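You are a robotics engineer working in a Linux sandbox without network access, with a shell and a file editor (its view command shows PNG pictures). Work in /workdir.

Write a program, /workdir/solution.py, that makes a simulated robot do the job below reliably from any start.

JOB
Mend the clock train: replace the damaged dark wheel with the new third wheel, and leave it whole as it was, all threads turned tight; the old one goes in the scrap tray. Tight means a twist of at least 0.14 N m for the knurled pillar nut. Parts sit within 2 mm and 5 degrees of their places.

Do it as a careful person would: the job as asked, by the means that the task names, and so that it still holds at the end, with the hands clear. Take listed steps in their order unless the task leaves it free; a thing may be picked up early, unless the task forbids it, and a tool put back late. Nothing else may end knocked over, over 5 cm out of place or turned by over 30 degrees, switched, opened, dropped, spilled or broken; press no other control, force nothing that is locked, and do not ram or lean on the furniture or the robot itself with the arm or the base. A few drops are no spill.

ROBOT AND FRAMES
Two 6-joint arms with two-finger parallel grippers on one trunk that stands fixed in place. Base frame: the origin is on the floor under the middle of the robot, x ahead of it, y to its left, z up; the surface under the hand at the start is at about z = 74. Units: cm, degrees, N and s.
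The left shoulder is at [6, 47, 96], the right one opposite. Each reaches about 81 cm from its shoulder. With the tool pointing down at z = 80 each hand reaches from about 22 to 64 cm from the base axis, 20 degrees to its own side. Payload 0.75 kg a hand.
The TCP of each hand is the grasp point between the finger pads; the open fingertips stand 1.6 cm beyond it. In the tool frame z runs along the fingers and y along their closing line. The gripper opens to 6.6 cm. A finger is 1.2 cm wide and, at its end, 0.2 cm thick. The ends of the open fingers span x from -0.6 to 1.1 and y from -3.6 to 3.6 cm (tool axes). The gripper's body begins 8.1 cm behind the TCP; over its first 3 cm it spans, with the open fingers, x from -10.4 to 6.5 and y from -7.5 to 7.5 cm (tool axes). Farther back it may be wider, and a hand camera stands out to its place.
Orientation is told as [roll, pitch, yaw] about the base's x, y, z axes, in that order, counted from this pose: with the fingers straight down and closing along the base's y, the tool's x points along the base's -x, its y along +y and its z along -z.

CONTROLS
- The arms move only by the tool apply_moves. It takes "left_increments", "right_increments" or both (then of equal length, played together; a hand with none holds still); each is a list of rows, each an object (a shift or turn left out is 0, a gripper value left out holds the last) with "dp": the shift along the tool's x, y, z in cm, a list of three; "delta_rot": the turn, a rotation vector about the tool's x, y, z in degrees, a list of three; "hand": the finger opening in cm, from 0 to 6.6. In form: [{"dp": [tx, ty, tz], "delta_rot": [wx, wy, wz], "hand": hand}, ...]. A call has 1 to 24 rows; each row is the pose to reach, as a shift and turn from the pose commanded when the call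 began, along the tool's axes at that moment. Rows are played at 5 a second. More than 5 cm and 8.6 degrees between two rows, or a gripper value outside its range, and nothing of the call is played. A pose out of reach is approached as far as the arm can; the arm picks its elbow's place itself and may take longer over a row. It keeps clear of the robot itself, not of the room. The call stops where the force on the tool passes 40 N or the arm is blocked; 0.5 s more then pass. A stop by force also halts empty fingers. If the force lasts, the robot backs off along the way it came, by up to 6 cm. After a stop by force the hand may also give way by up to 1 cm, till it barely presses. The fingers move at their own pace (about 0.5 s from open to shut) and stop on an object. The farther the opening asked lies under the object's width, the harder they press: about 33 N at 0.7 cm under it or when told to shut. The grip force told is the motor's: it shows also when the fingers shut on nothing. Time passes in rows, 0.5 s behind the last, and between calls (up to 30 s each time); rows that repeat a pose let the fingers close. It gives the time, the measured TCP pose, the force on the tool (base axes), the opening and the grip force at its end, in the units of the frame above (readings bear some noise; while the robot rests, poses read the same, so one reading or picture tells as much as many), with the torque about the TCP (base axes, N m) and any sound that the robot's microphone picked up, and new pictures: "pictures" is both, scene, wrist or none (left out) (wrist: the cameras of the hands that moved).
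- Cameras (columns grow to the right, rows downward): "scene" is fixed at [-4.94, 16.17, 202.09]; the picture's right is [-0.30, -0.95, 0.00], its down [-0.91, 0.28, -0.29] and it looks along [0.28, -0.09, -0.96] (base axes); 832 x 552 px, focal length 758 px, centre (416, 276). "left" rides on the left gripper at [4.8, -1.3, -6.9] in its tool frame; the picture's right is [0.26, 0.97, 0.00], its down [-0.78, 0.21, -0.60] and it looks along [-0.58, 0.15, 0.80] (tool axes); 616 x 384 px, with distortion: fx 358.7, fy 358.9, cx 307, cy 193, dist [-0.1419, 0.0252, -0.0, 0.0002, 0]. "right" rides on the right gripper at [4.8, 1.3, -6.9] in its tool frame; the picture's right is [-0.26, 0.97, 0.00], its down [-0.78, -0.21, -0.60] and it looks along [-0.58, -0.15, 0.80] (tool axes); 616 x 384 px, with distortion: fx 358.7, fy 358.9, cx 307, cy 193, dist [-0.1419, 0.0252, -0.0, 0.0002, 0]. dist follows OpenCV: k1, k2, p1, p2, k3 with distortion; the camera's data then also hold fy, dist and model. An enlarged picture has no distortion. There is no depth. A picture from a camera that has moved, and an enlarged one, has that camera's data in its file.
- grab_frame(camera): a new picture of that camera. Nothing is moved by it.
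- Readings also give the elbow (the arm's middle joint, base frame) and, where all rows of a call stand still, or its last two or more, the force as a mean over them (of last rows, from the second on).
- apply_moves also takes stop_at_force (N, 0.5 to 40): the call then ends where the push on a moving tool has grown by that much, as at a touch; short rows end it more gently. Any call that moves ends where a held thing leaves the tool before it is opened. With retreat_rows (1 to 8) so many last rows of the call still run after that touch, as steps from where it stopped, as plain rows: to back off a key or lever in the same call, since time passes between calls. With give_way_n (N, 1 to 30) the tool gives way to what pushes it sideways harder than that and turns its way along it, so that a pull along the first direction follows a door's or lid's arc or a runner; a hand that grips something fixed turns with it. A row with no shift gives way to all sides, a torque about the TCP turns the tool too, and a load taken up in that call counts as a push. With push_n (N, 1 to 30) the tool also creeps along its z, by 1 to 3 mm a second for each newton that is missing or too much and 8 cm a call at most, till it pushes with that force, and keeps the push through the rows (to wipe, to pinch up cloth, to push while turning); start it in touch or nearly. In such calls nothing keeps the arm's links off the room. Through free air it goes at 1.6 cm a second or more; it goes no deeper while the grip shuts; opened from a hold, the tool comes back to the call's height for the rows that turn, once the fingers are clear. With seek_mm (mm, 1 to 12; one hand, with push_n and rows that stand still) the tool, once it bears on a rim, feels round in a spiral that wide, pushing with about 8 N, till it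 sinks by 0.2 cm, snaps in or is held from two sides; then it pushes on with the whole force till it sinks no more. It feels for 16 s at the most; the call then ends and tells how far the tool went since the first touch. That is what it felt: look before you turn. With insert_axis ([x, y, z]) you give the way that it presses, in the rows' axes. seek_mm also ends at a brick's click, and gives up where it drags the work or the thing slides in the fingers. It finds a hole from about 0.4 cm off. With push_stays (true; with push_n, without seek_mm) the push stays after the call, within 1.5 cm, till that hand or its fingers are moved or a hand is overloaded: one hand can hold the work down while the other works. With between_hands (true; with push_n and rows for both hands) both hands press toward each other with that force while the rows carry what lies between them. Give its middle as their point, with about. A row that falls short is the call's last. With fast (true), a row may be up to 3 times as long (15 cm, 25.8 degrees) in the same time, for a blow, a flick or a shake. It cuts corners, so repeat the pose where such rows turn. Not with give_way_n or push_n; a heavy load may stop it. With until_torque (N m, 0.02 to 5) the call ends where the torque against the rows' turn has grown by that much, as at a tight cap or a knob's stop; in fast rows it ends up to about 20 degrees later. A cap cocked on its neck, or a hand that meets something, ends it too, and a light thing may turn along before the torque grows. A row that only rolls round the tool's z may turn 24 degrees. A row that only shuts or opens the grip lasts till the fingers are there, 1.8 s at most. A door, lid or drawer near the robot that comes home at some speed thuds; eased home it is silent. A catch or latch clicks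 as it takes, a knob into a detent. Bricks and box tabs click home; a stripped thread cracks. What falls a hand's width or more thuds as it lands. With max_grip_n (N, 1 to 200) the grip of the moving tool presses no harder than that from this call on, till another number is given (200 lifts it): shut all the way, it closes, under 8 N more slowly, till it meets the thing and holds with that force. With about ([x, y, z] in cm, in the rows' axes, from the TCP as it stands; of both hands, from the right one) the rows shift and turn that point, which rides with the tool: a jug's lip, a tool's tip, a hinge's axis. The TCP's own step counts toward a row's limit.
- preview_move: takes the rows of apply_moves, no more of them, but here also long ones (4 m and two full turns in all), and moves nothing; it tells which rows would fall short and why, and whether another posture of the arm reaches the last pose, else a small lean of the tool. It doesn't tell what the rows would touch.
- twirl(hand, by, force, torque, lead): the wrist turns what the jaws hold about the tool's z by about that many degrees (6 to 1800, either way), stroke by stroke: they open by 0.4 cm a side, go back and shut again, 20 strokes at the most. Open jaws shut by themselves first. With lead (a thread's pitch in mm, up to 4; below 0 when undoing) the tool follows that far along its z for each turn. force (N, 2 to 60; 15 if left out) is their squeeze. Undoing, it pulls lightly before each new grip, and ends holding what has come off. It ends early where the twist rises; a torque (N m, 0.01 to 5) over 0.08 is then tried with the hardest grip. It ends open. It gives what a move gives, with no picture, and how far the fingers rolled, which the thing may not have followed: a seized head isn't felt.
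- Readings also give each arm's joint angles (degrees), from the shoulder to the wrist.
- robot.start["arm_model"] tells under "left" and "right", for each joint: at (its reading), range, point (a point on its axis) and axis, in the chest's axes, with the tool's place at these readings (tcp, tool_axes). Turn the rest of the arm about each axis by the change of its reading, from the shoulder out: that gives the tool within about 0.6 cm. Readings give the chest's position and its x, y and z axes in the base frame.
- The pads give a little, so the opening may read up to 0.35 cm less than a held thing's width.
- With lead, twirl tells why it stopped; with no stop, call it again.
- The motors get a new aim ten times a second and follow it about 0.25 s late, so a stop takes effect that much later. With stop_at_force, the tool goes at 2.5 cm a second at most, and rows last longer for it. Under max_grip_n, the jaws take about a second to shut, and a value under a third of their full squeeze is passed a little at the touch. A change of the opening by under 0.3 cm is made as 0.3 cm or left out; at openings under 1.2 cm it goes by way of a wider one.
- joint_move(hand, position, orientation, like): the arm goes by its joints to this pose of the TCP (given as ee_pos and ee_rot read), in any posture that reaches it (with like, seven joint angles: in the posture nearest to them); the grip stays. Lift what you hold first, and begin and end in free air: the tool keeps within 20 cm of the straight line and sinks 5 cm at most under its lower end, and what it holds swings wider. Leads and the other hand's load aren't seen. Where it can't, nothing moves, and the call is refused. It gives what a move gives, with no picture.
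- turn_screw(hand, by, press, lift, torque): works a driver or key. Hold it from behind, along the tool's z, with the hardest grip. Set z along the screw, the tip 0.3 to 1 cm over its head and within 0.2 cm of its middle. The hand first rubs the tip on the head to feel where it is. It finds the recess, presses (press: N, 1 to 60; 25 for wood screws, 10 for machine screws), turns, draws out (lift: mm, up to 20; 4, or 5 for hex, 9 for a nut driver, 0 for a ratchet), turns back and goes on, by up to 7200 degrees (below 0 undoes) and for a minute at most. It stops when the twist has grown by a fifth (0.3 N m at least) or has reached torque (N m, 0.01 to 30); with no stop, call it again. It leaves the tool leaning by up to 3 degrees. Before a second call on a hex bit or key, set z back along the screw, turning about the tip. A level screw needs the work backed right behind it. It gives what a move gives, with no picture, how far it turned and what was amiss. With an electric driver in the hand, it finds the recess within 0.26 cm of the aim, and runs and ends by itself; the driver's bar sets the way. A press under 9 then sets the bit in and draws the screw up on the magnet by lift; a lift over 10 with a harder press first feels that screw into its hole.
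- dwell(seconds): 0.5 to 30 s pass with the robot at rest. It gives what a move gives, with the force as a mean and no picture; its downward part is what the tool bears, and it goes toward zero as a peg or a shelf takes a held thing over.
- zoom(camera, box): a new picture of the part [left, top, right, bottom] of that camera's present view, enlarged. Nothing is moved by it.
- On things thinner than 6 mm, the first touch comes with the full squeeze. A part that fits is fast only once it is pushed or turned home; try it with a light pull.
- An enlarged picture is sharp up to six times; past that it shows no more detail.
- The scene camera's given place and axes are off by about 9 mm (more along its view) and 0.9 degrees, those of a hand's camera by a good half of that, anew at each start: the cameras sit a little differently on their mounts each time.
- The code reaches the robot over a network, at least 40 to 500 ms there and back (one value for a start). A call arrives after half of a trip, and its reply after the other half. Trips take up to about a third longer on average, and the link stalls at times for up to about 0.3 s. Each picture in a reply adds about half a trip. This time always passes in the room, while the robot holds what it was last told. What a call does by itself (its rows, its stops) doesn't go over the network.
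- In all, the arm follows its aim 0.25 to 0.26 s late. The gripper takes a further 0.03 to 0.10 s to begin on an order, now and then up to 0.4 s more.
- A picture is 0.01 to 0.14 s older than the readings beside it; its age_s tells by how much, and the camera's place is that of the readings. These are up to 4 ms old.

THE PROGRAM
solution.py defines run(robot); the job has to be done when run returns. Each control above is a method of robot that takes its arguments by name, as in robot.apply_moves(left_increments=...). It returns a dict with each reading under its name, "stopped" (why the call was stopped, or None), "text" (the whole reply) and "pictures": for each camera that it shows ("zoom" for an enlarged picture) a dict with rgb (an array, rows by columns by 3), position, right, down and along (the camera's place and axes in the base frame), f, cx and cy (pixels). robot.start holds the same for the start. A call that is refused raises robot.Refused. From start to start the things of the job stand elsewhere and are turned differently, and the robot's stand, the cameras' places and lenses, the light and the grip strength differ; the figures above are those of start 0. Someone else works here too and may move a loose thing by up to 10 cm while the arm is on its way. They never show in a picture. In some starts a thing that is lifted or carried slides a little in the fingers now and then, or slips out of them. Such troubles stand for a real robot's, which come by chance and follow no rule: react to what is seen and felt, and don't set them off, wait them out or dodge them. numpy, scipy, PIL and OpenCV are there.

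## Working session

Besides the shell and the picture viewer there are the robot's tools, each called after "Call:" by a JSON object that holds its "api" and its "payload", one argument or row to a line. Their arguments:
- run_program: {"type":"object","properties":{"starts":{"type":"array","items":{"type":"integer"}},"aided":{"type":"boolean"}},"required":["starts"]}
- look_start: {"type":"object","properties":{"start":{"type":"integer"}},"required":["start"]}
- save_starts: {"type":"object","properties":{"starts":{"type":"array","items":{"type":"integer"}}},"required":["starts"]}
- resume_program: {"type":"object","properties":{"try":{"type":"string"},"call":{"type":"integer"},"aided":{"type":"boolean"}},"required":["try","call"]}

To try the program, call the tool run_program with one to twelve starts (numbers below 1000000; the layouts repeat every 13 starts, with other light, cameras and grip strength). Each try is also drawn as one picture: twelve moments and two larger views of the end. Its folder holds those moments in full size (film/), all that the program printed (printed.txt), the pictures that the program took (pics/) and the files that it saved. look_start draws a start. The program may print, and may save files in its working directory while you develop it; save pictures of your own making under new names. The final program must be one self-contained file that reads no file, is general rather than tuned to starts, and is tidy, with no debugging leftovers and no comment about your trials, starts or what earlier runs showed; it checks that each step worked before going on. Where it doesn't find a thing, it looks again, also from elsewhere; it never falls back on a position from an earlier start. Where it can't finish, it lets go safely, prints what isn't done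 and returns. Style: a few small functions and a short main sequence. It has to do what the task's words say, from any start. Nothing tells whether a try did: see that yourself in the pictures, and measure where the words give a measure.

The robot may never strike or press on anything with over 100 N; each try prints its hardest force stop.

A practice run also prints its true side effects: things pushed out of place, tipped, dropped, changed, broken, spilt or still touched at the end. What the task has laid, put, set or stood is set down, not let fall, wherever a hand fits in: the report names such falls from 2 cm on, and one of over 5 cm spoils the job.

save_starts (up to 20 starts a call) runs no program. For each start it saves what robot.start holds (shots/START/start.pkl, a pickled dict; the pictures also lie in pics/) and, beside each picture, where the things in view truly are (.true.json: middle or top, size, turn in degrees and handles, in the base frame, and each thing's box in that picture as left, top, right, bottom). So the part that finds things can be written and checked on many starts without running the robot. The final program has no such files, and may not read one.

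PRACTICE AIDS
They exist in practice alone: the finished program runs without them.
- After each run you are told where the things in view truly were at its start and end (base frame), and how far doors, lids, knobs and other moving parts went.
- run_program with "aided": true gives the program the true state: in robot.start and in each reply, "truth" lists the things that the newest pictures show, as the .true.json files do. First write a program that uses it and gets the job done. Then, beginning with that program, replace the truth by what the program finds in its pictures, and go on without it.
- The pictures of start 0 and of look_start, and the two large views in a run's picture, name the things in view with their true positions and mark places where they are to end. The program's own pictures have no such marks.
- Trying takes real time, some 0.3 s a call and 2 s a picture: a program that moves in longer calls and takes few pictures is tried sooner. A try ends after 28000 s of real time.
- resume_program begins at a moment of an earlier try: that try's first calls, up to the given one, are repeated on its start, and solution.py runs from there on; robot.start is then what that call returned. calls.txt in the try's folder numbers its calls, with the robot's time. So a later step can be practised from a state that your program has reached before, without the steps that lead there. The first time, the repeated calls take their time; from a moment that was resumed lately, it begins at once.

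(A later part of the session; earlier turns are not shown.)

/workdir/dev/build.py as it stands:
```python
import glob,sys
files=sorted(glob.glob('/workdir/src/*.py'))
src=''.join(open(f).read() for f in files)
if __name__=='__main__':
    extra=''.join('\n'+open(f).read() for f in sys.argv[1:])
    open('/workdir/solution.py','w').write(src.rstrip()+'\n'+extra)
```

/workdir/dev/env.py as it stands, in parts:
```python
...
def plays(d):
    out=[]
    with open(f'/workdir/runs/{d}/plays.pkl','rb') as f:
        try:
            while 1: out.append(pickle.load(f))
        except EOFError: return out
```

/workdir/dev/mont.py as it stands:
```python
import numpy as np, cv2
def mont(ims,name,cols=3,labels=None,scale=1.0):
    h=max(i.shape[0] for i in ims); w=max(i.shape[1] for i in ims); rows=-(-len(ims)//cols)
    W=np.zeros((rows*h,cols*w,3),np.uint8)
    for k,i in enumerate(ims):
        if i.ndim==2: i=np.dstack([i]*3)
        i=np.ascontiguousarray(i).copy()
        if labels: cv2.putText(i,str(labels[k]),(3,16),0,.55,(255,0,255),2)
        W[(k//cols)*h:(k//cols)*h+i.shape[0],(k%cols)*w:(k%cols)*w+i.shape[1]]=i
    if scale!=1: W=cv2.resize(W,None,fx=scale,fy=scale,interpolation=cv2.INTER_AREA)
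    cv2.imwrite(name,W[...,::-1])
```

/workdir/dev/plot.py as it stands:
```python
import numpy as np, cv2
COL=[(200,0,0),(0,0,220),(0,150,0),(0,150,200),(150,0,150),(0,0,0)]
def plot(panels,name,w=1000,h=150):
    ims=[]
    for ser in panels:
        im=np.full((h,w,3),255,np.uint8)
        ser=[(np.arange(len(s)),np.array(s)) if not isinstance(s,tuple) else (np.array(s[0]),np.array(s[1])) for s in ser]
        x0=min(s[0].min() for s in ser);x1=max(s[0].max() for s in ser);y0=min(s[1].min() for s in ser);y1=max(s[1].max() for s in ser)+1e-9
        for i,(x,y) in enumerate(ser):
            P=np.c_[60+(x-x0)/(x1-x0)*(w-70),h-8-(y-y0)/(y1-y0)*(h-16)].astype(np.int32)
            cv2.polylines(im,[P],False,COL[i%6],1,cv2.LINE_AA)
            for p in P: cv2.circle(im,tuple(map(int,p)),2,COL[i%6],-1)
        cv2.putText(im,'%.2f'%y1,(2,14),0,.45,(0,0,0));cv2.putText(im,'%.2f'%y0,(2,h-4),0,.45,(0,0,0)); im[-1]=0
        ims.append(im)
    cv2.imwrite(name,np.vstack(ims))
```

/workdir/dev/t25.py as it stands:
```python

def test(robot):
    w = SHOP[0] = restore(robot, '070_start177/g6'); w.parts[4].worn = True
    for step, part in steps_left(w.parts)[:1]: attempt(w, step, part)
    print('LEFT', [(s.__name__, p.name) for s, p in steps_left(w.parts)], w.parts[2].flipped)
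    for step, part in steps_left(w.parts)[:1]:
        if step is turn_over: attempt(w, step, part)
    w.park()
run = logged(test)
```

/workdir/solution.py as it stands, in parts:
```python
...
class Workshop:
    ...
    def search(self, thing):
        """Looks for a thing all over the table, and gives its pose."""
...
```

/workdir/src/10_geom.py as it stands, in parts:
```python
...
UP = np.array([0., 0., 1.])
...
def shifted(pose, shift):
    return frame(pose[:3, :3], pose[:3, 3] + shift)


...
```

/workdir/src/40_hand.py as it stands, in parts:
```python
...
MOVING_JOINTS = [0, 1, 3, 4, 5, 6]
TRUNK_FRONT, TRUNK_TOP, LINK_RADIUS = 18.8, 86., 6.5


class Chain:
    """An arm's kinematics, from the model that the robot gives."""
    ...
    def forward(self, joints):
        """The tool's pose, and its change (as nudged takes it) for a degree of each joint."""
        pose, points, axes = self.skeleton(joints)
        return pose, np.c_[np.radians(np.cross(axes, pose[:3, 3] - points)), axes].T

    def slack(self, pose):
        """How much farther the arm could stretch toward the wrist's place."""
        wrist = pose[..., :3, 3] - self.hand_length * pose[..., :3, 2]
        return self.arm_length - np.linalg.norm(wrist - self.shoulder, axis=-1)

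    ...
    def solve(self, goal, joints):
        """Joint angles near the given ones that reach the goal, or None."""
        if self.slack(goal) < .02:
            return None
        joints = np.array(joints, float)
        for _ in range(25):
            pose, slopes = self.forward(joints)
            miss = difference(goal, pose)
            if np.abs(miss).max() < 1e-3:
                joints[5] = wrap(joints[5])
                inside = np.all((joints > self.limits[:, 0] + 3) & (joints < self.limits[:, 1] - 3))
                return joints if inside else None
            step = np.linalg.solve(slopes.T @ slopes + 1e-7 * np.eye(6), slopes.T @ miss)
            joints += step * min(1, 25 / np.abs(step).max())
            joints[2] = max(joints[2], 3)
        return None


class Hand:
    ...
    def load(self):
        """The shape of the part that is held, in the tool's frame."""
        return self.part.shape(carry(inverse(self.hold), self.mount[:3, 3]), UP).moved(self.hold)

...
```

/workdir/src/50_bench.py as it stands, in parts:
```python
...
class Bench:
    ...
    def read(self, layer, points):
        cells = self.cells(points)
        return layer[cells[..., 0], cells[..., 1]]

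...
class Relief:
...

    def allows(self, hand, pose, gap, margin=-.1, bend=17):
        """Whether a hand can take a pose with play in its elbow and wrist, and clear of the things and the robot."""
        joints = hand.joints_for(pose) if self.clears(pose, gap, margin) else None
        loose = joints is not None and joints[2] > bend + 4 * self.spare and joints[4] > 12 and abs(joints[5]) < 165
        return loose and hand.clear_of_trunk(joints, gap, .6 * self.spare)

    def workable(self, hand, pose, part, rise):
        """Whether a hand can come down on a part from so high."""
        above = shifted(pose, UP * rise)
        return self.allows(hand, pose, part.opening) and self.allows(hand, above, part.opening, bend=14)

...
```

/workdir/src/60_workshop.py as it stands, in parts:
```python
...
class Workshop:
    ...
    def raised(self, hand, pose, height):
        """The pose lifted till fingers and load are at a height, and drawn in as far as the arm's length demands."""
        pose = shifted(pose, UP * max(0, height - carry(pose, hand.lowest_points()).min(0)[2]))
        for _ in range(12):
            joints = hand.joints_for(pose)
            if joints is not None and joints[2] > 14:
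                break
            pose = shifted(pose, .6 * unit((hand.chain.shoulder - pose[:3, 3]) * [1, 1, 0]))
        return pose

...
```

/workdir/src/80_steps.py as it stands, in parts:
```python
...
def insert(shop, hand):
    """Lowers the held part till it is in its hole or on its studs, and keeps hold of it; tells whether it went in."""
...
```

```bash
cd /workdir && cat dev/env.py | head -30; python3 - <<'E'
import pickle,glob,numpy as np,collections
exec(open('/workdir/dev/env.py').read())
st=pickle.load(open('/workdir/shots/0/start.pkl','rb'))
c=Chain(st,'left')
for j in (2,6,9,11,11.3,13,14.7,17,20,22,24,26,30,40):
    q=np.array([0,40,j,0,80,0.]); print(j, round(float(c.slack(c.forward(q)[0])),3))
cnt=collections.Counter()
for p in sorted(glob.glob('/workdir/runs/*/plays.pkl')):
    if int(p.split('/')[3][:3])<39: continue
    f=open(p,'rb')
    while 1:
        try:r=pickle.load(f)
        except Exception:break
        m=r['aims'][:,2].min()
        if m<30: cnt[(int(m//2*2),tuple(r['who'][:2]))]+=1
for k in sorted(cnt): print(k,cnt[k])
E
```

```text
import sys,pickle,json,glob,time
sys.path.insert(0,'/workdir/dev')
import build
exec(compile(build.src,'sol','exec'))
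from mont import mont
from plot import plot
np.set_printoptions(precision=2,suppress=True,linewidth=200)
def draw(fit,k=0,z=1,crop=0):
    view,shape,corners=fit.terms[k]; o,e,s=fit.matches[k]
    im=cv2.resize(view.rgb.astype(np.uint8),None,fx=z,fy=z,interpolation=cv2.INTER_CUBIC); at=o.at(view.pixels(corners(fit.x)))
    m=np.abs(np.sum((at-e)*o.normal,1))
    for p,ss,mm in zip(at,s,m):
        cv2.circle(im,tuple(np.round(((p+.5)*z-.5)*8).astype(int).tolist()),10,(0,255,0) if ss>.5 and mm<1.5 else (255,0,0) if ss>.5 else (0,80,255),-1,cv2.LINE_AA,3)
    if crop and len(at): im=cv2.getRectSubPix(im,(crop,crop),tuple(((at.min(0)+at.max(0))/2*z).tolist()))
    return im
def wire(view,shape,z=1,im=None):
    if im is None: im=cv2.resize(view.rgb.astype(np.uint8),None,fx=z,fy=z,interpolation=cv2.INTER_CUBIC)
    for m,c in shape.solids:
        h=cv2.convexHull((((view.project(c)+.5)*z-.5).clip(-5000,5000)*8).astype(np.int32)); cv2.polylines(im,[h],True,(0,255,255),1,cv2.LINE_AA,3)
    return im
def rpose(r,h): return frame(Rotation.from_euler('xyz',r[h+'_ee_rot'],degrees=True).as_matrix()@TOOL_DOWN,r[h+'_ee_pos'])
def kview(k,fingers=True):
    v=View.__new__(View); v.rgb=k['rgb'].astype(np.float32); v.valid=k['valid']; v.f=k['f']; v.centre=k['centre']; v.contrasts={}
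    v.pose=k['pose']@k['mount'] if 'mount' in k else k['vpose']
    return v.without(fingers_shape(k['gap']).moved(k['pose'])) if fingers and 'mount' in k else v
def shot(s):
    st=pickle.load(open(f'/workdir/shots/{s}/start.pkl','rb')); T=json.load(open(f'/workdir/shots/{s}/pics/000_scene.true.json'))['things']
    b=[t for t in T if t['name']=='train bridge'][0]; return st,T,spun(b['yaw'],b['centre'][:2]+[74])
def K(run,n): return pickle.load(open(glob.glob(f'/workdir/runs/{run}/k{n:03d}_*.pkl')[0],'rb'))
def kv(k):
2 0.2
6 0.067
9 0.015
11 0.003
11.3 0.003
13 0.01
14.7 0.031
17 0.08
20 0.18
22 0.27
24 0.378
26 0.505
30 0.813
40 1.901
(14, ('travel', 'park')) 1
(14, ('travel', 'turn_over')) 1
(16, ('travel', 'park')) 2
(16, ('travel', 'turn_over')) 3
(18, ('travel', 'park')) 1
(18, ('travel', 'turn_over')) 1
(20, ('travel', 'come_over')) 1
(20, ('travel', 'find_near')) 3
(20, ('travel', 'hand_view')) 2
(20, ('travel', 'park')) 3
(20, ('travel', 'search_movement')) 1
(20, ('travel', 'turn_over')) 1
(22, ('line', 'lift')) 1
(22, ('travel', 'bring')) 2
(22, ('travel', 'come_over')) 1
(22, ('travel', 'find_near')) 3
(22, ('travel', 'outlooks')) 1
(22, ('travel', 'park')) 7
(22, ('travel', 'test')) 1
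(22, ('travel', 'turn_over')) 2
(24, ('line', 'insert')) 1
(24, ('travel', 'bring')) 5
(24, ('travel', 'calibrate')) 9
(24, ('travel', 'come_over')) 4
(24, ('travel', 'find_near')) 1
(24, ('travel', 'hand_view')) 4
(24, ('travel', 'lay')) 6
(24, ('travel', 'park')) 8
(24, ('travel', 'search_movement')) 1
(24, ('travel', 'turn_over')) 2
(26, ('line', 'insert')) 1
(26, ('line', 'lift')) 4
(26, ('line', 'turn_over')) 1
(26, ('travel', 'bring')) 3
(26, ('travel', 'calibrate')) 3
(26, ('travel', 'come_over')) 1
(26, ('travel', 'find_near')) 5
(26, ('travel', 'hand_view')) 12
(26, ('travel', 'outlooks')) 2
(26, ('travel', 'park')) 7
(26, ('travel', 'search_movement')) 1
(28, ('line', 'close_on')) 2
(28, ('line', 'free_hand')) 1
(28, ('line', 'insert')) 2
(28, ('line', 'lift')) 1
(28, ('line', 'line_up')) 1
(28, ('line', 'sink')) 2
(28, ('line', 'take')) 1
(28, ('line', 'turn_over')) 1
(28, ('settle', 'line_up')) 2
(28, ('travel', 'bring')) 5
(28, ('travel', 'calibrate')) 6
(28, ('travel', 'come_over')) 1
(28, ('travel', 'find_near')) 1
(28, ('travel', 'hand_view')) 7
(28, ('travel', 'outlooks')) 6
(28, ('travel', 'park')) 10
```

```bash
cd /workdir && python3 - <<'E'
import sys; sys.path.insert(0,'dev')
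def sub(p,a,b):
    s=open(p).read(); assert s.count(a)==1,(p,a,s.count(a)); open(p,'w').write(s.replace(a,b))
sub('src/40_hand.py',"TRUNK_FRONT, TRUNK_TOP, LINK_RADIUS = 18.8, 86., 6.5\n","TRUNK_FRONT, TRUNK_TOP, LINK_RADIUS = 18.8, 86., 6.5\nLEAST_BEND = 20  # The arm is straight where its elbow reads 11 degrees.\n")
sub('src/40_hand.py',"joints[2] = max(joints[2], 3)","joints[2] = max(joints[2], LEAST_BEND - 6)")
sub('src/50_bench.py',"margin=-.1, bend=17)","margin=-.1, bend=LEAST_BEND)")
sub('src/50_bench.py',"""        above = shifted(pose, UP * rise)
        return self.allows(hand, pose, part.opening) and self.allows(hand, above, part.opening, bend=14)""","""        return self.allows(hand, pose, part.opening) and self.allows(hand, shifted(pose, UP * rise), part.opening)""")
sub('src/60_workshop.py',"joints[2] > 14:","joints[2] > LEAST_BEND + 2:")
E
python3 dev/build.py dev/t_common.py dev/t25.py; cat dev/f13.sh; nproc; sed -n 1,200p dev/fake.py | tail -40
```

```text
cd /workdir; python3 dev/fake.py 0 1 2 3 4 5 6 > /tmp/f1.txt 2>&1 & python3 dev/fake.py 7 8 9 10 11 12 > /tmp/f2.txt 2>&1; wait; cat /tmp/f1.txt /tmp/f2.txt | cut -c1-230
2
        elif h.part is None and 2<gap<2.2:
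            n=[p for p in s.w.parts[:2] if np.linalg.norm(p.middle(p.seat)-tip)<3]
            if n and n[0].u<6.1: h.q=h.joints
        F=0
        if h.part and h.part.name!='x':
            P=h.pose_at(q)@h.hold; low=carry(P,h.part.feet)[:,2].min()
            if low<74.0: F=6
            if isinstance(h.part,Nut) and not h.part.fitted and np.linalg.norm((P-h.part.seat)[:2,3])<1:
                top=1.0 if np.linalg.norm((P-h.part.seat)[:2,3])>.1 else .65; r=P[2,3]-h.part.seat[2,3]
                if r<top: F=6; h.q=h.joints_for(shifted(h.pose_at(q),UP*(top-r)),q)
        return s.reply(h,gap,stop,F,T)
Hand.picture=lambda h: type('V',(),dict(share=lambda *a:1))(); Hand.sight=lambda *a:True; Hand.gauge=lambda *a:True; Hand.unhidden=lambda h,v:v; Hand.note_lag=lambda *a:None
place_is_free=lambda *a:True; Workshop.spot=lambda w,v,t,p,r:t.pose; Workshop.review=lambda w,t:w.park(); Workshop.survey=lambda w:None
Workshop.overview=lambda w:w.park(); Workshop.close_up=lambda *a:None; RS=np.random.default_rng(int(os.environ.get('ASKEW',0)))
def _standing(w,view):
    t=RS.normal(size=3)*[1,1,0]; return swung(w.seat,carry(w.seat,UP*.6),unit(t)*11*(RS.random()<.15*('ASKEW' in os.environ))),1
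Wheel.standing_pose=_standing; S0=straighten
def straighten(w,wheel):
    n=f.n; S0(w,wheel); out.append(wheel.name[:1].upper()+('+' if f.n>n+6 else '-' if f.n>n else '?'))
def load(s):
    r=('014' if s==2 else '015')+f'_start{s}'; w,new=loadck(r+'/found'); m=w.movement
    w.parts=[]
    w.tray.pose=spun(bearing(w.tray.pose[:3,0]),(*w.tray.pose[:2,3],74)); w.bench=Bench(kv(K(r,6 if s==9 else 5)).without(*w.others()),m.pose)
    def search(w,t): return w.grounded(t,new.pose,UP)
    Workshop.search=search; f=Fake(); f.w=w; w.robot=Count0(f) if DEV else f
    for h in w.hands: h.robot=w.robot; h.lag*=0; h.aim=h.q=h.joints; h.home=tool_pose(h.chain.shoulder+(38,0,13),0,0)
    return w,f
R0=resting_pose; SP=[]
def resting_pose(w,h,part,g,holds,spare):
    p=R0(w,h,part,g,holds,spare)
    if p is not None and isinstance(part,Wheel) and holds and h.part: out.append('<%s %.2f %.0f,%.0f az%.0f>'%(part.name[:3],spare,*part.middle(p)[:2],bearing(p[:3,2])))
    return p
W=Workshop; P0=attempt
def attempt(w,step,p):
    t=f.t; P0(w,step,p); out.append(f'{w.busy.side[0] if w.busy else "-"}{f.t-t:.0f}'+('(%.0f,%.0f,%.0f)'%(*carry(inverse(w.movement.pose),p.middle(p.pose))[:2],bearing((inverse(w.movement.pose)@p.pose)[:3,0])) if step is take_out else ''))
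for s in [int(a) for a in sys.argv[1:]] or range(13):
    Workshop=W; w,f=load(s); Workshop=lambda r:w; out=[]; t=time.time()
    try: run(f)
    except Exception: traceback.print_exc(limit=-4)
    print(s,'sim %.0f calls %d cpu %.0f'%(f.t,f.n,time.time()-t),*out,flush=True)
```

Call:
{"api": "resume_program", "payload": {
  "try": "070_start177",
  "call": 173,
  "aided": true
}}

```text
start 177: the program ran to its end; ended at 407 s after 24 calls; force stops 0; side effects: none; picture: runs/073_start177/film.png
truly, at the start (base frame, cm): spring barrel middle [50.7, -10.8, 78.9], turned -135.0 degrees; centre wheel middle [48.1, -13.5, 78.9], turned -135.0 degrees; third wheel middle [32.9, -16.9, 75.7], turned -64.0 degrees; escape wheel middle [43.8, -17.8, 78.9], turned -135.0 degrees; train bridge middle [47.7, -13.8, 81.8], turned -135.0 degrees; knurled pillar nut middle [53.9, -7.6, 82.7], turned -135.0 degrees; knurled pillar nut middle [41.6, -19.9, 82.7], turned -135.0 degrees; damaged dark wheel middle [45.8, -15.8, 78.9], turned -135.0 degrees; scrap top [31.1, -26.2, 74.4], turned -135.0 degrees; scrap tray middle [31.1, -26.2, 75.2], turned -135.0 degrees; leaflet middle [59.1, -30.3, 87.3], turned -133.0 degrees; wheel block middle [59.4, 1.4, 75.0], turned -135.0 degrees
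truly, at the end (base frame, cm): spring barrel middle [50.7, -10.8, 78.9], turned -134.0 degrees; centre wheel middle [48.0, -13.4, 78.9], turned -135.0 degrees; third wheel middle [32.9, -16.9, 75.7], turned -64.0 degrees; escape wheel middle [43.8, -17.8, 78.9], turned -135.0 degrees; train bridge middle [39.6, -1.7, 74.2], turned -164.0 degrees; knurled pillar nut middle [44.3, 3.4, 74.7], turned -129.0 degrees; knurled pillar nut middle [26.6, -13.7, 74.7], turned -99.0 degrees; damaged dark wheel middle [45.7, -15.8, 78.9], turned -129.0 degrees; scrap top [31.1, -26.2, 74.4], turned -135.0 degrees; leaflet middle [59.1, -30.3, 87.3], turned -133.0 degrees; scrap tray middle [31.1, -26.2, 75.2], turned -135.0 degrees
```

```bash
cd /workdir; cat runs/073_start177/log.txt | cut -c1-220
```

```text
== turn_over train bridge t 353.9 16:27
  sight k1 l t 364.8 False [-0.    0.   -0.   -0.   -0.03  0.  ] sup 0.00 n 0 sd [0.31 0.34 0.25]
  settle True [-0.05 -0.06  0.06] [-0.1   0.09  0.17] dt 0.0
  spot k2 train bridge True [39.76 -2.57 74.43] az -164 tilt 0 sup 0.76 n 221 cpu 0.5
CHECKPOINT turn_over2 call 197 t 406.1
LEFT [('take_out', 'train bridge'), ('take_out', 'escape wheel'), ('scrap', 'damaged wheel'), ('fit', 'new wheel'), ('fit', 'escape wheel'), ('fit', 'train bridge'), ('fit', 'second pillar nut'), ('fit', 'first pillar nu
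```

```bash
cd /workdir; python3 dev/build.py && time bash dev/f13.sh
```

```text
0 sim 646 calls 277 cpu 14 l85(-24,-11,-157) r91(16,-12,148) l29(1,-11,0) <esc 0.50 48,26 az90> l33(-23,10,141) -38 <new 1.25 48,17 az120> l60 l34 l33 r108 l108
1 sim 610 calls 259 cpu 13 l85(-17,10,-144) r90(16,10,-166) l29(1,-11,0) <esc 0.50 50,-19 az-75> r31(22,10,-86) -36 r33 r32 l33 r108 l108
2 sim 801 calls 361 cpu 12 r172(-2,-13,-34) r84(17,-15,-136) r24(4,-15,15) <esc 0.50 27,-18 az45> r28(22,-14,39) -37 <new 1.25 42,-8 az135> r76 r31 r33 r103 r192
3 sim 748 calls 338 cpu 11 r157(-4,-13,-40) r85(16,9,-168) r24(10,-14,-0) <esc 0.50 24,-19 az45> r29(24,-13,-0) -36 r32 r31 r33 r102 r199
4 sim 615 calls 261 cpu 13 l84(-16,9,-131) r89(17,-9,-152) l29(11,-12,-0) <esc 0.50 33,-19 az105> l32(24,-7,135) -39 l31 r33 l34 r108 l108
5 sim 604 calls 259 cpu 14 l86(-18,10,-150) r90(10,-11,-174) l29(-4,-11,-0) <esc 0.50 24,-25 az-1> r30(17,-14,-5) -37 l31 r31 r33 r103 l108
6 sim 605 calls 258 cpu 15 l85(-19,11,-159) r90(17,10,-168) r23(-4,-12,-0) <esc 0.50 48,-4 az-90> r32(8,9,-141) -36 r33 r33 r34 r103 l108
7 sim 715 calls 304 cpu 12 r144(13,-10,-68) r84(20,-10,-150) r25(10,-15,-0) <esc 0.50 26,-22 az45> r29(24,-12,-0) -37 r38 r31 r33 r102 r172
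8 sim 738 calls 316 cpu 12 r143(-10,-12,-54) r84(3,-12,-147) r23(-1,-17,-0) <esc 0.50 28,-13 az45> r28(14,-14,-0) -37 <new 1.25 44,-4 az-165> r63 r32 r33 r102 r172
9 sim 742 calls 315 cpu 13 r158(15,-9,-65) r85(20,-10,-168) r24(-1,-16,-0) <esc 0.50 28,-13 az45> r28(14,-14,-0) -37 r41 r32 r33 r103 r182
10 sim 783 calls 356 cpu 12 r173(-3,-13,-36) r84(17,-14,-139) r24(4,-16,-0) <esc 0.50 26,-16 az45> r28(22,-13,-0) -37 <new 1.25 36,-8 az105> r58 r31 r33 r103 r191
11 sim 624 calls 263 cpu 17 l85(-5,-12,-146) r91(17,9,178) l34(-11,-11,-165) <esc 0.50 30,-6 az-60> r30(10,-11,-71) -36 l36 r32 l37 r108 l108
12 sim 633 calls 274 cpu 15 l85(-21,10,-144) r91(22,9,133) l28(1,-11,-0) <esc 0.50 30,16 az60> l32(-12,-9,111) -36 <new 1.25 26,28 az-0> l53 l32 l33 r108 l108
real	1m33.408s
user	2m51.738s
sys	0m0.390s
```

```bash
cd /workdir && sed -n 1,300p src/50_bench.py
```

```text
# ---------------------------------------------------------------- the things and the table

class Thing:
    """Something on the table: it has a shape, the rests in which it may lie, and a pose once it is found."""
    rests, pose, half_height, wobble, feet, least_edges = (np.eye(4),), None, 0, (1, 1, 8), np.zeros((1, 3)), 50
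    astray = lodged = False

    def guesses(self, place):
        """For each rest, the ways in which it may lie at a place."""
        return [[spun(azimuth, (*place[:2], TABLE)) @ rest for azimuth in self.azimuths] for rest in self.rests]

    def middle(self, pose):
        return carry(pose, UP * self.half_height)

    def borne_out(self, view, pose):
        """The pose in which it lies by its marks, when its outline fits a view in the given one; or None."""
        return pose

    @property
    def bulk(self):
        """The room that it takes up."""
        return as_seen(self.shape, self.pose, self.pose[:3, 3] + UP * 50).moved(self.pose)


class Movement(Thing):
    name, azimuths = 'movement', range(0, 180, 8)

    def __init__(self):
        self.fitted = {*ARBORS, 'bridge', *PILLARS}

    def shape(self, eye, up):
        return movement_shape(self.fitted)


class Tray(Thing):
    name, azimuths, floor = 'scrap tray', range(0, 180, 15), .4

    def shape(self, eye, up):
        return Shape([('red', slab(5.5, 6.5, .4, 0, 2.4))])

    def holds(self, place):
        return np.all(np.abs(carry(inverse(self.pose), place)[:2]) < (5, 6))

    @property
    def bulk(self):
        walls = [slab(.3, 6.5, .1, 0, 2.4) + (side * 5.2, 0, 0) for side in (-1, 1)]
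        walls += [slab(5.5, .3, .1, 0, 2.4) + (0, side * 6.2, 0) for side in (-1, 1)]
        return Shape([('red', solid) for solid in walls + [slab(5.5, 6.5, .4, 0, self.floor)]]).moved(self.pose)


class Part(Thing):
    """A part of the movement, with the ways to hold it. A grasp is the tool's pose in the part's frame.

    Held at one of its leans, the part can be fitted; the other holds only serve to move it. It meets its hole
    or stud at the height entry over its seat, and is clear of all at the height lift. The fingers dig so much
    deeper than the grasp, if nothing is in their way. Where no hold fits, fingertips that stand drag_gap apart
    draw it away, at the height drag_lift. After a mishap it is doubtful till it is picked up again.
    """
    spins = seat_spins = range(0, 360, 15)
    worn = doubtful = flipped = False
    other_holds, twist, sidestep, dig, step_back, look_back, roll, drag_gap, drag_lift = (), 1.5, 0, 0, 5, 0, 0, 0, 0

    def __init__(self, name, key, movement, place):
        self.name, self.key = name, key
        self.pose = self.seat = movement.pose @ frame(position=place)
        self.fitted = True

    @property
    def seated(self):
        """Its pose while it is fitted."""
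        return self.seat

    def grasp(self, spin, lean, height=None):
        point = self.pad_point(lean)
        corner = (FINGERTIP + (.5, 0, 0) - point)[[0, 2]] @ heading(90 - abs(lean))[:2]
        return tool_pose(UP * (height or self.lowest_hold + corner), spin, lean, point)

    def pad_point(self, lean):
        return FINGERTIP

    def outline(self, pose):
        """The points on the table that it and the fingers round it need, when it lies in a pose."""
        return carry(spun(bearing(pose[:3, 0]), (*self.middle(pose)[:2], TABLE)), self.footprint)

    def touches(self):
        """The tool poses in which the fingertips can draw it away: on its top."""
        top = np.r_[self.middle(self.pose)[:2], self.bulk.points[:, 2].max()]
        return [tool_pose(top, yaw, lean, FINGERTIP) for lean in (0, 15, 30, 45) for yaw in range(0, 360, 30)]

    def tipping(self, grasp):
        """How it is turned from its usual rest as it is set down with a grasp."""
        return np.eye(4)

    def blindness(self, poses):
        """How badly the camera would make the part out over its seat, from each of the tool poses."""
        return 0

    def seen_in(self, hand, view, pose):
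        """Its pose, which is about the given one, as the camera of the hand that holds it shows it; or None."""
        view = view.without(fingers_shape(hand.gap).moved(hand.pose))
        return between_pads(view, self.shape, pose, hand.pose, (0, -10, 10))


class Nut(Part):
    """undone counts its turns from tight; after so many TURNS it only rests on its stud."""
    PITCH, TURNS, undone, look_back = .1, 6, 0, 18
    shape = staticmethod(nut_shape)
    width, opening, lowest_hold, half_height, least_edges = 2.16, 3.3, .27, .7, 16
    entry, lift, leans, azimuths = STUD_TOP - NUT_SEAT, 3., (0, 15, 23, 30, 37), range(0, 180, 15)
    footprint, feet = circle(1.7, 0), np.vstack([circle(.65, 0), cylinder(1.08, .3, 1.4)])
    rests = np.eye(4), frame(turn([0, 180, 0]), UP * 1.4), frame(turn([0, 90, 0]), (-.7, 0, 1.08))
    other_holds = [(way * lean, .8) for lean in (57, 72, 90, 142) for way in (-1, 1)]

    def guesses(self, place):
        upright, upside_down, on_side = super().guesses(place)
        return [upright[:1], upside_down[:1], on_side] if self.astray else [upright[:1]]

    def borne_out(self, view, pose):
        """Where the end toward the camera is plain, it has no collar. On its side it has to stand out all round."""
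        middle = carry(pose, UP * .85)
        if abs(pose[2, 2]) > .5:
            rings = middle + [circle(radius, .55) for radius in np.arange(.5, .83, .04)]
            light = sample(view.rgb.mean(2), view.project(rings))
            plain = not self.astray or np.median(np.ptp(light, axis=0)) < .125 * light.mean()
            return pose if plain == (pose[2, 2] > 0) else swung(pose, middle, pose[:3, 0] * 180)
        to_eye = view.pose[:3, 3] - middle
        toward, away = sorted((pose, swung(pose, middle, UP * 180)), key=lambda each: each[:3, 2] @ to_eye)
        face, collar = circle(.88, .3)[[4, 5, 6, 18, 19, 20]], circle(.6, .1)[[9, 10, 11, 13, 14, 15]]
        plain = view.colour(carry(toward, collar))[0] < 1.35 * view.colour(carry(toward, face))[0]
        return None if view.share(middle + circle(2, 0), 'steel') > .25 else away if plain else toward

    @property
    def seated(self):
        return shifted(self.seat, UP * self.PITCH * np.clip(self.undone, 0, self.TURNS))

    def pad_point(self, lean):
        """Leaning pads reach past the stud, so that the knurl lies on them with all its height."""
        return FINGERTIP + ((lean / 100, 0, 0) if abs(lean) < 45 else (0, 0, -.5 if abs(lean) < 120 else -.1))

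    def tipping(self, grasp):
        """Taken from its side or from below, it is set on its rim, and tips into the nearest rest by itself."""
        lean = angle(grasp[:3, 2], -UP)
        tipped = swung(np.eye(4), UP * self.half_height, (0, (lean - 36) * (lean > 45), 0))
        return shifted(tipped, -UP * carry(tipped, self.feet)[:, 2].min())

    def seen_in(self, hand, view, pose):
        """Only its top shows well, which tells the line of sight but neither the distance nor a tilt."""
        if angle(pose[:3, 2], -hand.pose[:3, 2]) > 45:
            return None
        colour = ' '.join(f'{value:.0f}' for value in view.colour(carry(pose, circle(.68, 1.4))))
        middle = carry(pose, UP * 1.4)
        top = Shape([(colour, circle(1, 1.4)), ('no ' + colour, circle(.32, 1.4))]).moved(pose)
        slide, score = best_slide(view, top, view.project(top.points), 25, 1)
        eye = view.pose[:3, 3]
        seen = eye + unit(view.ray(view.project(middle) + slide)) * np.linalg.norm(middle - eye)
        return shifted(pose, seen - middle) if score > .2 else None


class Bridge(Part):
    width, opening, lowest_hold, half_height = 2., 3.4, .05, .2
    entry, lift, leans, azimuths = STUD_TOP - BRIDGE_SEAT, 4.5, (0, 12, 24), range(0, 360, 6)
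    spins, seat_spins, twist, dig = (0, 180), (0,), .5, .4
    footprint = np.vstack([lattice((-9.7, -1, 0), (9.7, 1, 0)), lattice((-1, -1.8, 0), (1, 1.8, 0))])

    def shape(self, eye, up):
        return bridge_shape() + Shape([('no bright', circle(.17, .4, x)) for x in ARBORS.values()])

    def grasp(self, spin, lean, off_middle=None):
        return shifted(super().grasp(spin, lean), (off_middle or 0, 0, 0))

    def borne_out(self, view, pose):
        """Its long edges fit anywhere along it, so its pivot holes have to show. They have steel rims only on top."""
        rings = [[carry(pose, circle(radius, .4, x)) for radius in (.03, .12, .3, .7)] for x in ARBORS.values()]
        pixels = view.project(np.array(rings))
        _, green, blue = np.moveaxis(sample(view.rgb, pixels)[sample(view.valid, pixels)[:, :3].all((1, 2))] + 4, -1, 0)
        if len(green) < 2 or np.any(green[:, :2].min((1, 2)) > .5 * np.median(green[:, 3], 1)):
            return None
        rim, body = np.median(np.log(green / blue), 2).mean(0)[2:]
        self.flipped = self.astray and rim > .6 * body
        return pose

    def seen_in(self, hand, view, pose):
        """Its edges are lost against the brass behind it, but its jewels always show between the fingers."""
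        return between_pads(view, jewels_shape, pose, hand.pose, (0, -4, 4, -8, 8, -13, 13, -18, 18))


class Wheel(Part):
    width, opening, half_height, wobble, sidestep, step_back, least_edges = .6, 1.6, 3.3, (10, 10, 10), .2, 0, 62
    entry, lift, leans, azimuths = PLATE_TOP - WHEEL_SEAT, 8., (27, 34, 20), range(0, 360, 10)
    roll, look_back, drag_gap, drag_lift = 12, 28, 2, 3
    other_holds = [(-27, None)] + [(way * lean, height) for way in (-1, 1) for lean, height in (
        (45, None), (60, None), (75, None), (88, 5.5), (88, 1.5), (105, 1.5), (120, 1.5))]
    footprint = np.vstack([lattice((-3, -.8, 0), (3, .8, 0)), lattice((-1, -2.5, 0), (1.8, 2.5, 0))])

    def __init__(self, name, key, movement, worn=False):
        super().__init__(name, key, movement, (ARBORS[key], 0, WHEEL_SEAT))
        radius, low, high = DISCS[key]
        self.worn, self.lowest_hold = worn, high + .5
        self.studs = Shape([(None, cylinder(.35, BRIDGE_SEAT, STUD_TOP, x)) for x in PILLARS]).moved(movement.pose)
        self.feet = np.vstack([circle(.15, 0), cylinder(radius, low, high), UP * 6.6])
        self.rests = [self.lying(tilt, height) for tilt, height in (
            (np.degrees(np.arctan2(low, radius - .15)), .13), (np.degrees(np.arctan2(6.6 - high, -radius)), None),
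            (30, .1), (45, .1))]

    @staticmethod
    def lying(tilt, height):
        """The wheel tipped over by so much, with its middle over the origin; on its top pivot without a height."""
        axis = turn([0, tilt, 0])[:, 2]
        return frame(turn([0, tilt, 0]), (-3.3 * axis[0], 0, -6.6 * axis[2] if height is None else height))

    def shape(self, eye, up):
        return wheel_shape(self.key, 'dark' if self.worn else 'bright', eye)

    def borne_out(self, view, pose):
        """Its disc fits either way round. Which end is up shows in the arbor, and in how steeply that stands."""
        hub = carry(pose, UP * np.mean(DISCS[self.key][1:]))
        ways = sorted((pose, swung(pose, hub, pose[:3, 0] * 180)), key=lambda way: -way[2, 2])
        fits = [refine(view, self.shape, way, frame(position=hub), [.3] * 3 + [6] * 3, (5, 3, 3)) for way in ways]
        tilt, usual, upended = (np.degrees(np.arccos(abs(each[2, 2]))) for each in (pose, *self.rests[:2]))
        bias = .16 * ramp(tilt, usual, upended) - .08 - .3 * ramp(tilt, 45, 38)
        best = int(np.log((fits[1].count + 1) / (fits[0].count + 1)) + bias > 0)
        return pose if ways[best] is pose else fits[best].pose

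    def pad_point(self, lean):
        """The more the arbor crosses the pads, the farther back it has to lie."""
        return FINGERTIP - UP * max(56 - abs(90 - abs(lean)), 0) / 100

    def touches(self):
        """The fingertips are astride the top of its rim."""
        (radius, low, high), axis = DISCS[self.key], self.pose[:3, 2]
        top = carry(self.pose, UP * (low + high) / 2) + (radius - .6) * unit(UP - axis * axis[2])
        return [tool_pose(top, bearing(axis) + side, lean, FINGERTIP)
                for lean in range(-45, 46, 15) for side in (-90, 90)]

    def tipping(self, grasp):
        """Held from beyond its lower end, it is set on its rim, and tips into its rest by itself."""
        radius, low, _ = DISCS[self.key]
        return swung(np.eye(4), np.array([radius, 0, low]), (0, 20 * (grasp[2, 2] > .1), 0))

    def blindness(self, poses):
        """Seen along the train, it has brass behind it."""
        return 1.5 * (poses[:, :3, 1] @ self.seat[:3, 1]) ** 4

    def standing_pose(self, views):
        """How it leans in its hole, and how clearly the bright top of its arbor shows that."""
        foot, tilts = carry(self.seat, UP * self.entry), lattice((-15, -15, 0), (15, 15, 0), .7)
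        tilts = tilts[np.linalg.norm(tilts, axis=1) < 16.5]
        tops = foot + 5.4 * turn(tilts)[:, None, :, 2] + circle(.2, 0)
        gleam = np.mean([view.without(self.studs).gleam(tops + .15 * unit((view.pose[:3, 3] - foot) * [1, 1, 0]))
                         for view in views], (0, 2))
        best = np.argmax(gleam - np.linalg.norm(tilts, axis=1) / 100)
        return swung(self.seat, foot, tilts[best]), gleam[best]

    def lodged_pose(self, views, room):
        """How it lies among some points in the room, and how clearly its arbor's gleam in several views shows that.

        Random lines through the brightest points are scored, and the best are varied by less and less.
        """
        heights, random = np.arange(-.6, 7.3, .4), np.random.default_rng(0)
        steel = (np.abs(heights - self.half_height) < 3.4) & (np.abs(heights - DISCS[self.key][2]) > .3)
        points = room[np.argsort(-sum(view.gleam(room) for view in views))[:1000]].repeat(80, 0)
        axes = unit(random.normal(size=points.shape))
        ends = points - axes * random.uniform(0, 6.6, (len(axes), 1))
        for spread in (.4, .3, .2, .15, .1, .05, 0):
            lines = ends[:, None] + axes[:, None] * heights[:, None]
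            _, aside, up = carry(inverse(self.seat), ends + self.half_height * axes).T
            broadside = [1 - (axes @ unit(points[0] - view.pose[:3, 3])) ** 2 for view in views]
            scores = np.mean(np.array([view.gleam(lines) @ (2 * steel - 1) for view in views]) * broadside, 0)
            scores *= (axes[:, 2] < .94) * (np.abs(aside) < 6.5) * (up < 5.4) / steel.sum()
            best = np.argsort(-scores)[:300].repeat(30)
            ends, tops = (lines[best, k] + spread * random.normal(size=(len(best), 3)) for k in (0, -1))
            axes = unit(tops - ends)
            ends = ends - axes * heights[0]
        return frame(Rotation.align_vectors(axes[:1], [UP])[0].as_matrix(), ends[0]), scores.max()


class Bench:
    """The table as the scene camera shows it, in square cells: the mat, and how high leaflets and blocks may stand."""
    CELL, CORNER, SIZE, BLOCK = .25, np.array([0, -70]), (380, 560), 2.

    def __init__(self, view, movement):
        self.places = np.dstack(np.mgrid[:self.SIZE[0], :self.SIZE[1]]) * self.CELL + self.CORNER
        pixels = view.project(np.dstack([self.places, np.full(self.SIZE, TABLE)]))
        colours, seen = sample(view.rgb, pixels), sample(view.valid, pixels)
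        mat, paper, wood = (likeness(colours, name) * seen > .5 for name in ('mat', 'paper', 'wood'))
        offsets, away = self.places - movement[:2, 3], movement[:2, 1] * np.sign(movement[:2, 1] @ movement[:2, 3])
        self.mat = self.closed(mat, 3)
        leaflets = self.slopes(self.closed(paper & (offsets @ away > 6), 5), offsets)
        blocks = self.blocks(wood, (np.linalg.norm(offsets, axis=2) < 36) & (leaflets == 0))
        self.heights = np.maximum(leaflets, self.BLOCK * blocks)
        self.tops = self.BLOCK * self.closed(blocks, 7, cv2.MORPH_ERODE)

    @staticmethod
    def closed(mask, size, kind=cv2.MORPH_CLOSE):
        return cv2.morphologyEx(mask.astype(np.uint8), kind, np.ones((size, size), np.uint8))

    def blocks(self, wood, near):
        """The broad patches of wood on the mat."""
```

```bash
cd /workdir && python3 dev/build.py && cp solution.py keep/final_074.py && rm -rf keep/src_074 && cp -r src keep/src_074 && awk 'length>120' solution.py | wc -l && python3 -c "
import ast,re
s=open('solution.py').read(); t=ast.parse(s)
names=[n.name for n in ast.walk(t) if isinstance(n,(ast.FunctionDef,ast.ClassDef))]
print('unused:',[n for n in set(names) if len(re.findall(r'\b'+n+r'\b',s))<2])
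print([l for l in s.split('\n') if re.search(r'\bopen\(|pickle|truth|print\(|#',l)])
exec(compile(s,'s','exec'),{})
" && wc -l solution.py && ls runs | grep -E "start2(3[6-9]|4[0-9])$"; ls shots | tr '\n' ' ' | cut -c1-600
```

```text
0
unused: ['__add__']
['# ---------------------------------------------------------------- geometry', '# ---------------------------------------------------------------- pictures and outline fitting', '# ---------------------------------------------------------------- what the things look like', "# The movement's frame: x along the train from the barrel to the escape wheel, z up from the table top.", "# A loose part's frame has its origin in the middle of its underside (a wheel's: at its lower pivot's end).", '# ---------------------------------------------------------------- the arms', 'LEAST_BEND = 20  # The arm is straight where its elbow reads 11 degrees.', '# ---------------------------------------------------------------- the things and the table', '# ---------------------------------------------------------------- finding things and moving about', '# ---------------------------------------------------------------- planning', '# A hold is (its effort, hand, lean, height): one way to have a part in the fingers, whatever the spin.', '# ---------------------------------------------------------------- taking and laying down', '# ---------------------------------------------------------------- fitting', '# ---------------------------------------------------------------- threads', "    print(f'The {nut.name} is turned as far as the pads hold, but its twist is not confirmed.')", '# ---------------------------------------------------------------- the job', "        print(f'Trying again: {trouble}.')", '        print(f\'Stopped: {trouble}. Not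 done: {", ".join(undone) or ("park the hand" if shop.parts else "all")}.\')']
2247 solution.py
0 1 10 100 101 102 103 104 105 106 107 108 109 11 110 111 112 113 114 115 116 117 118 119 12 120 121 122 123 124 125 126 127 128 129 13 130 131 132 133 134 135 136 137 138 139 14 140 141 142 143 144 145 146 15 16 17 176 177 178 179 18 180 181 182 183 184 185 186 187 19 2 20 21 22 23 24 25 3 4 5 500 501 502 503 504 505 506 507 508 509 510 511 512 513 514 515 516 517 518 519 6 7 8 9 
```

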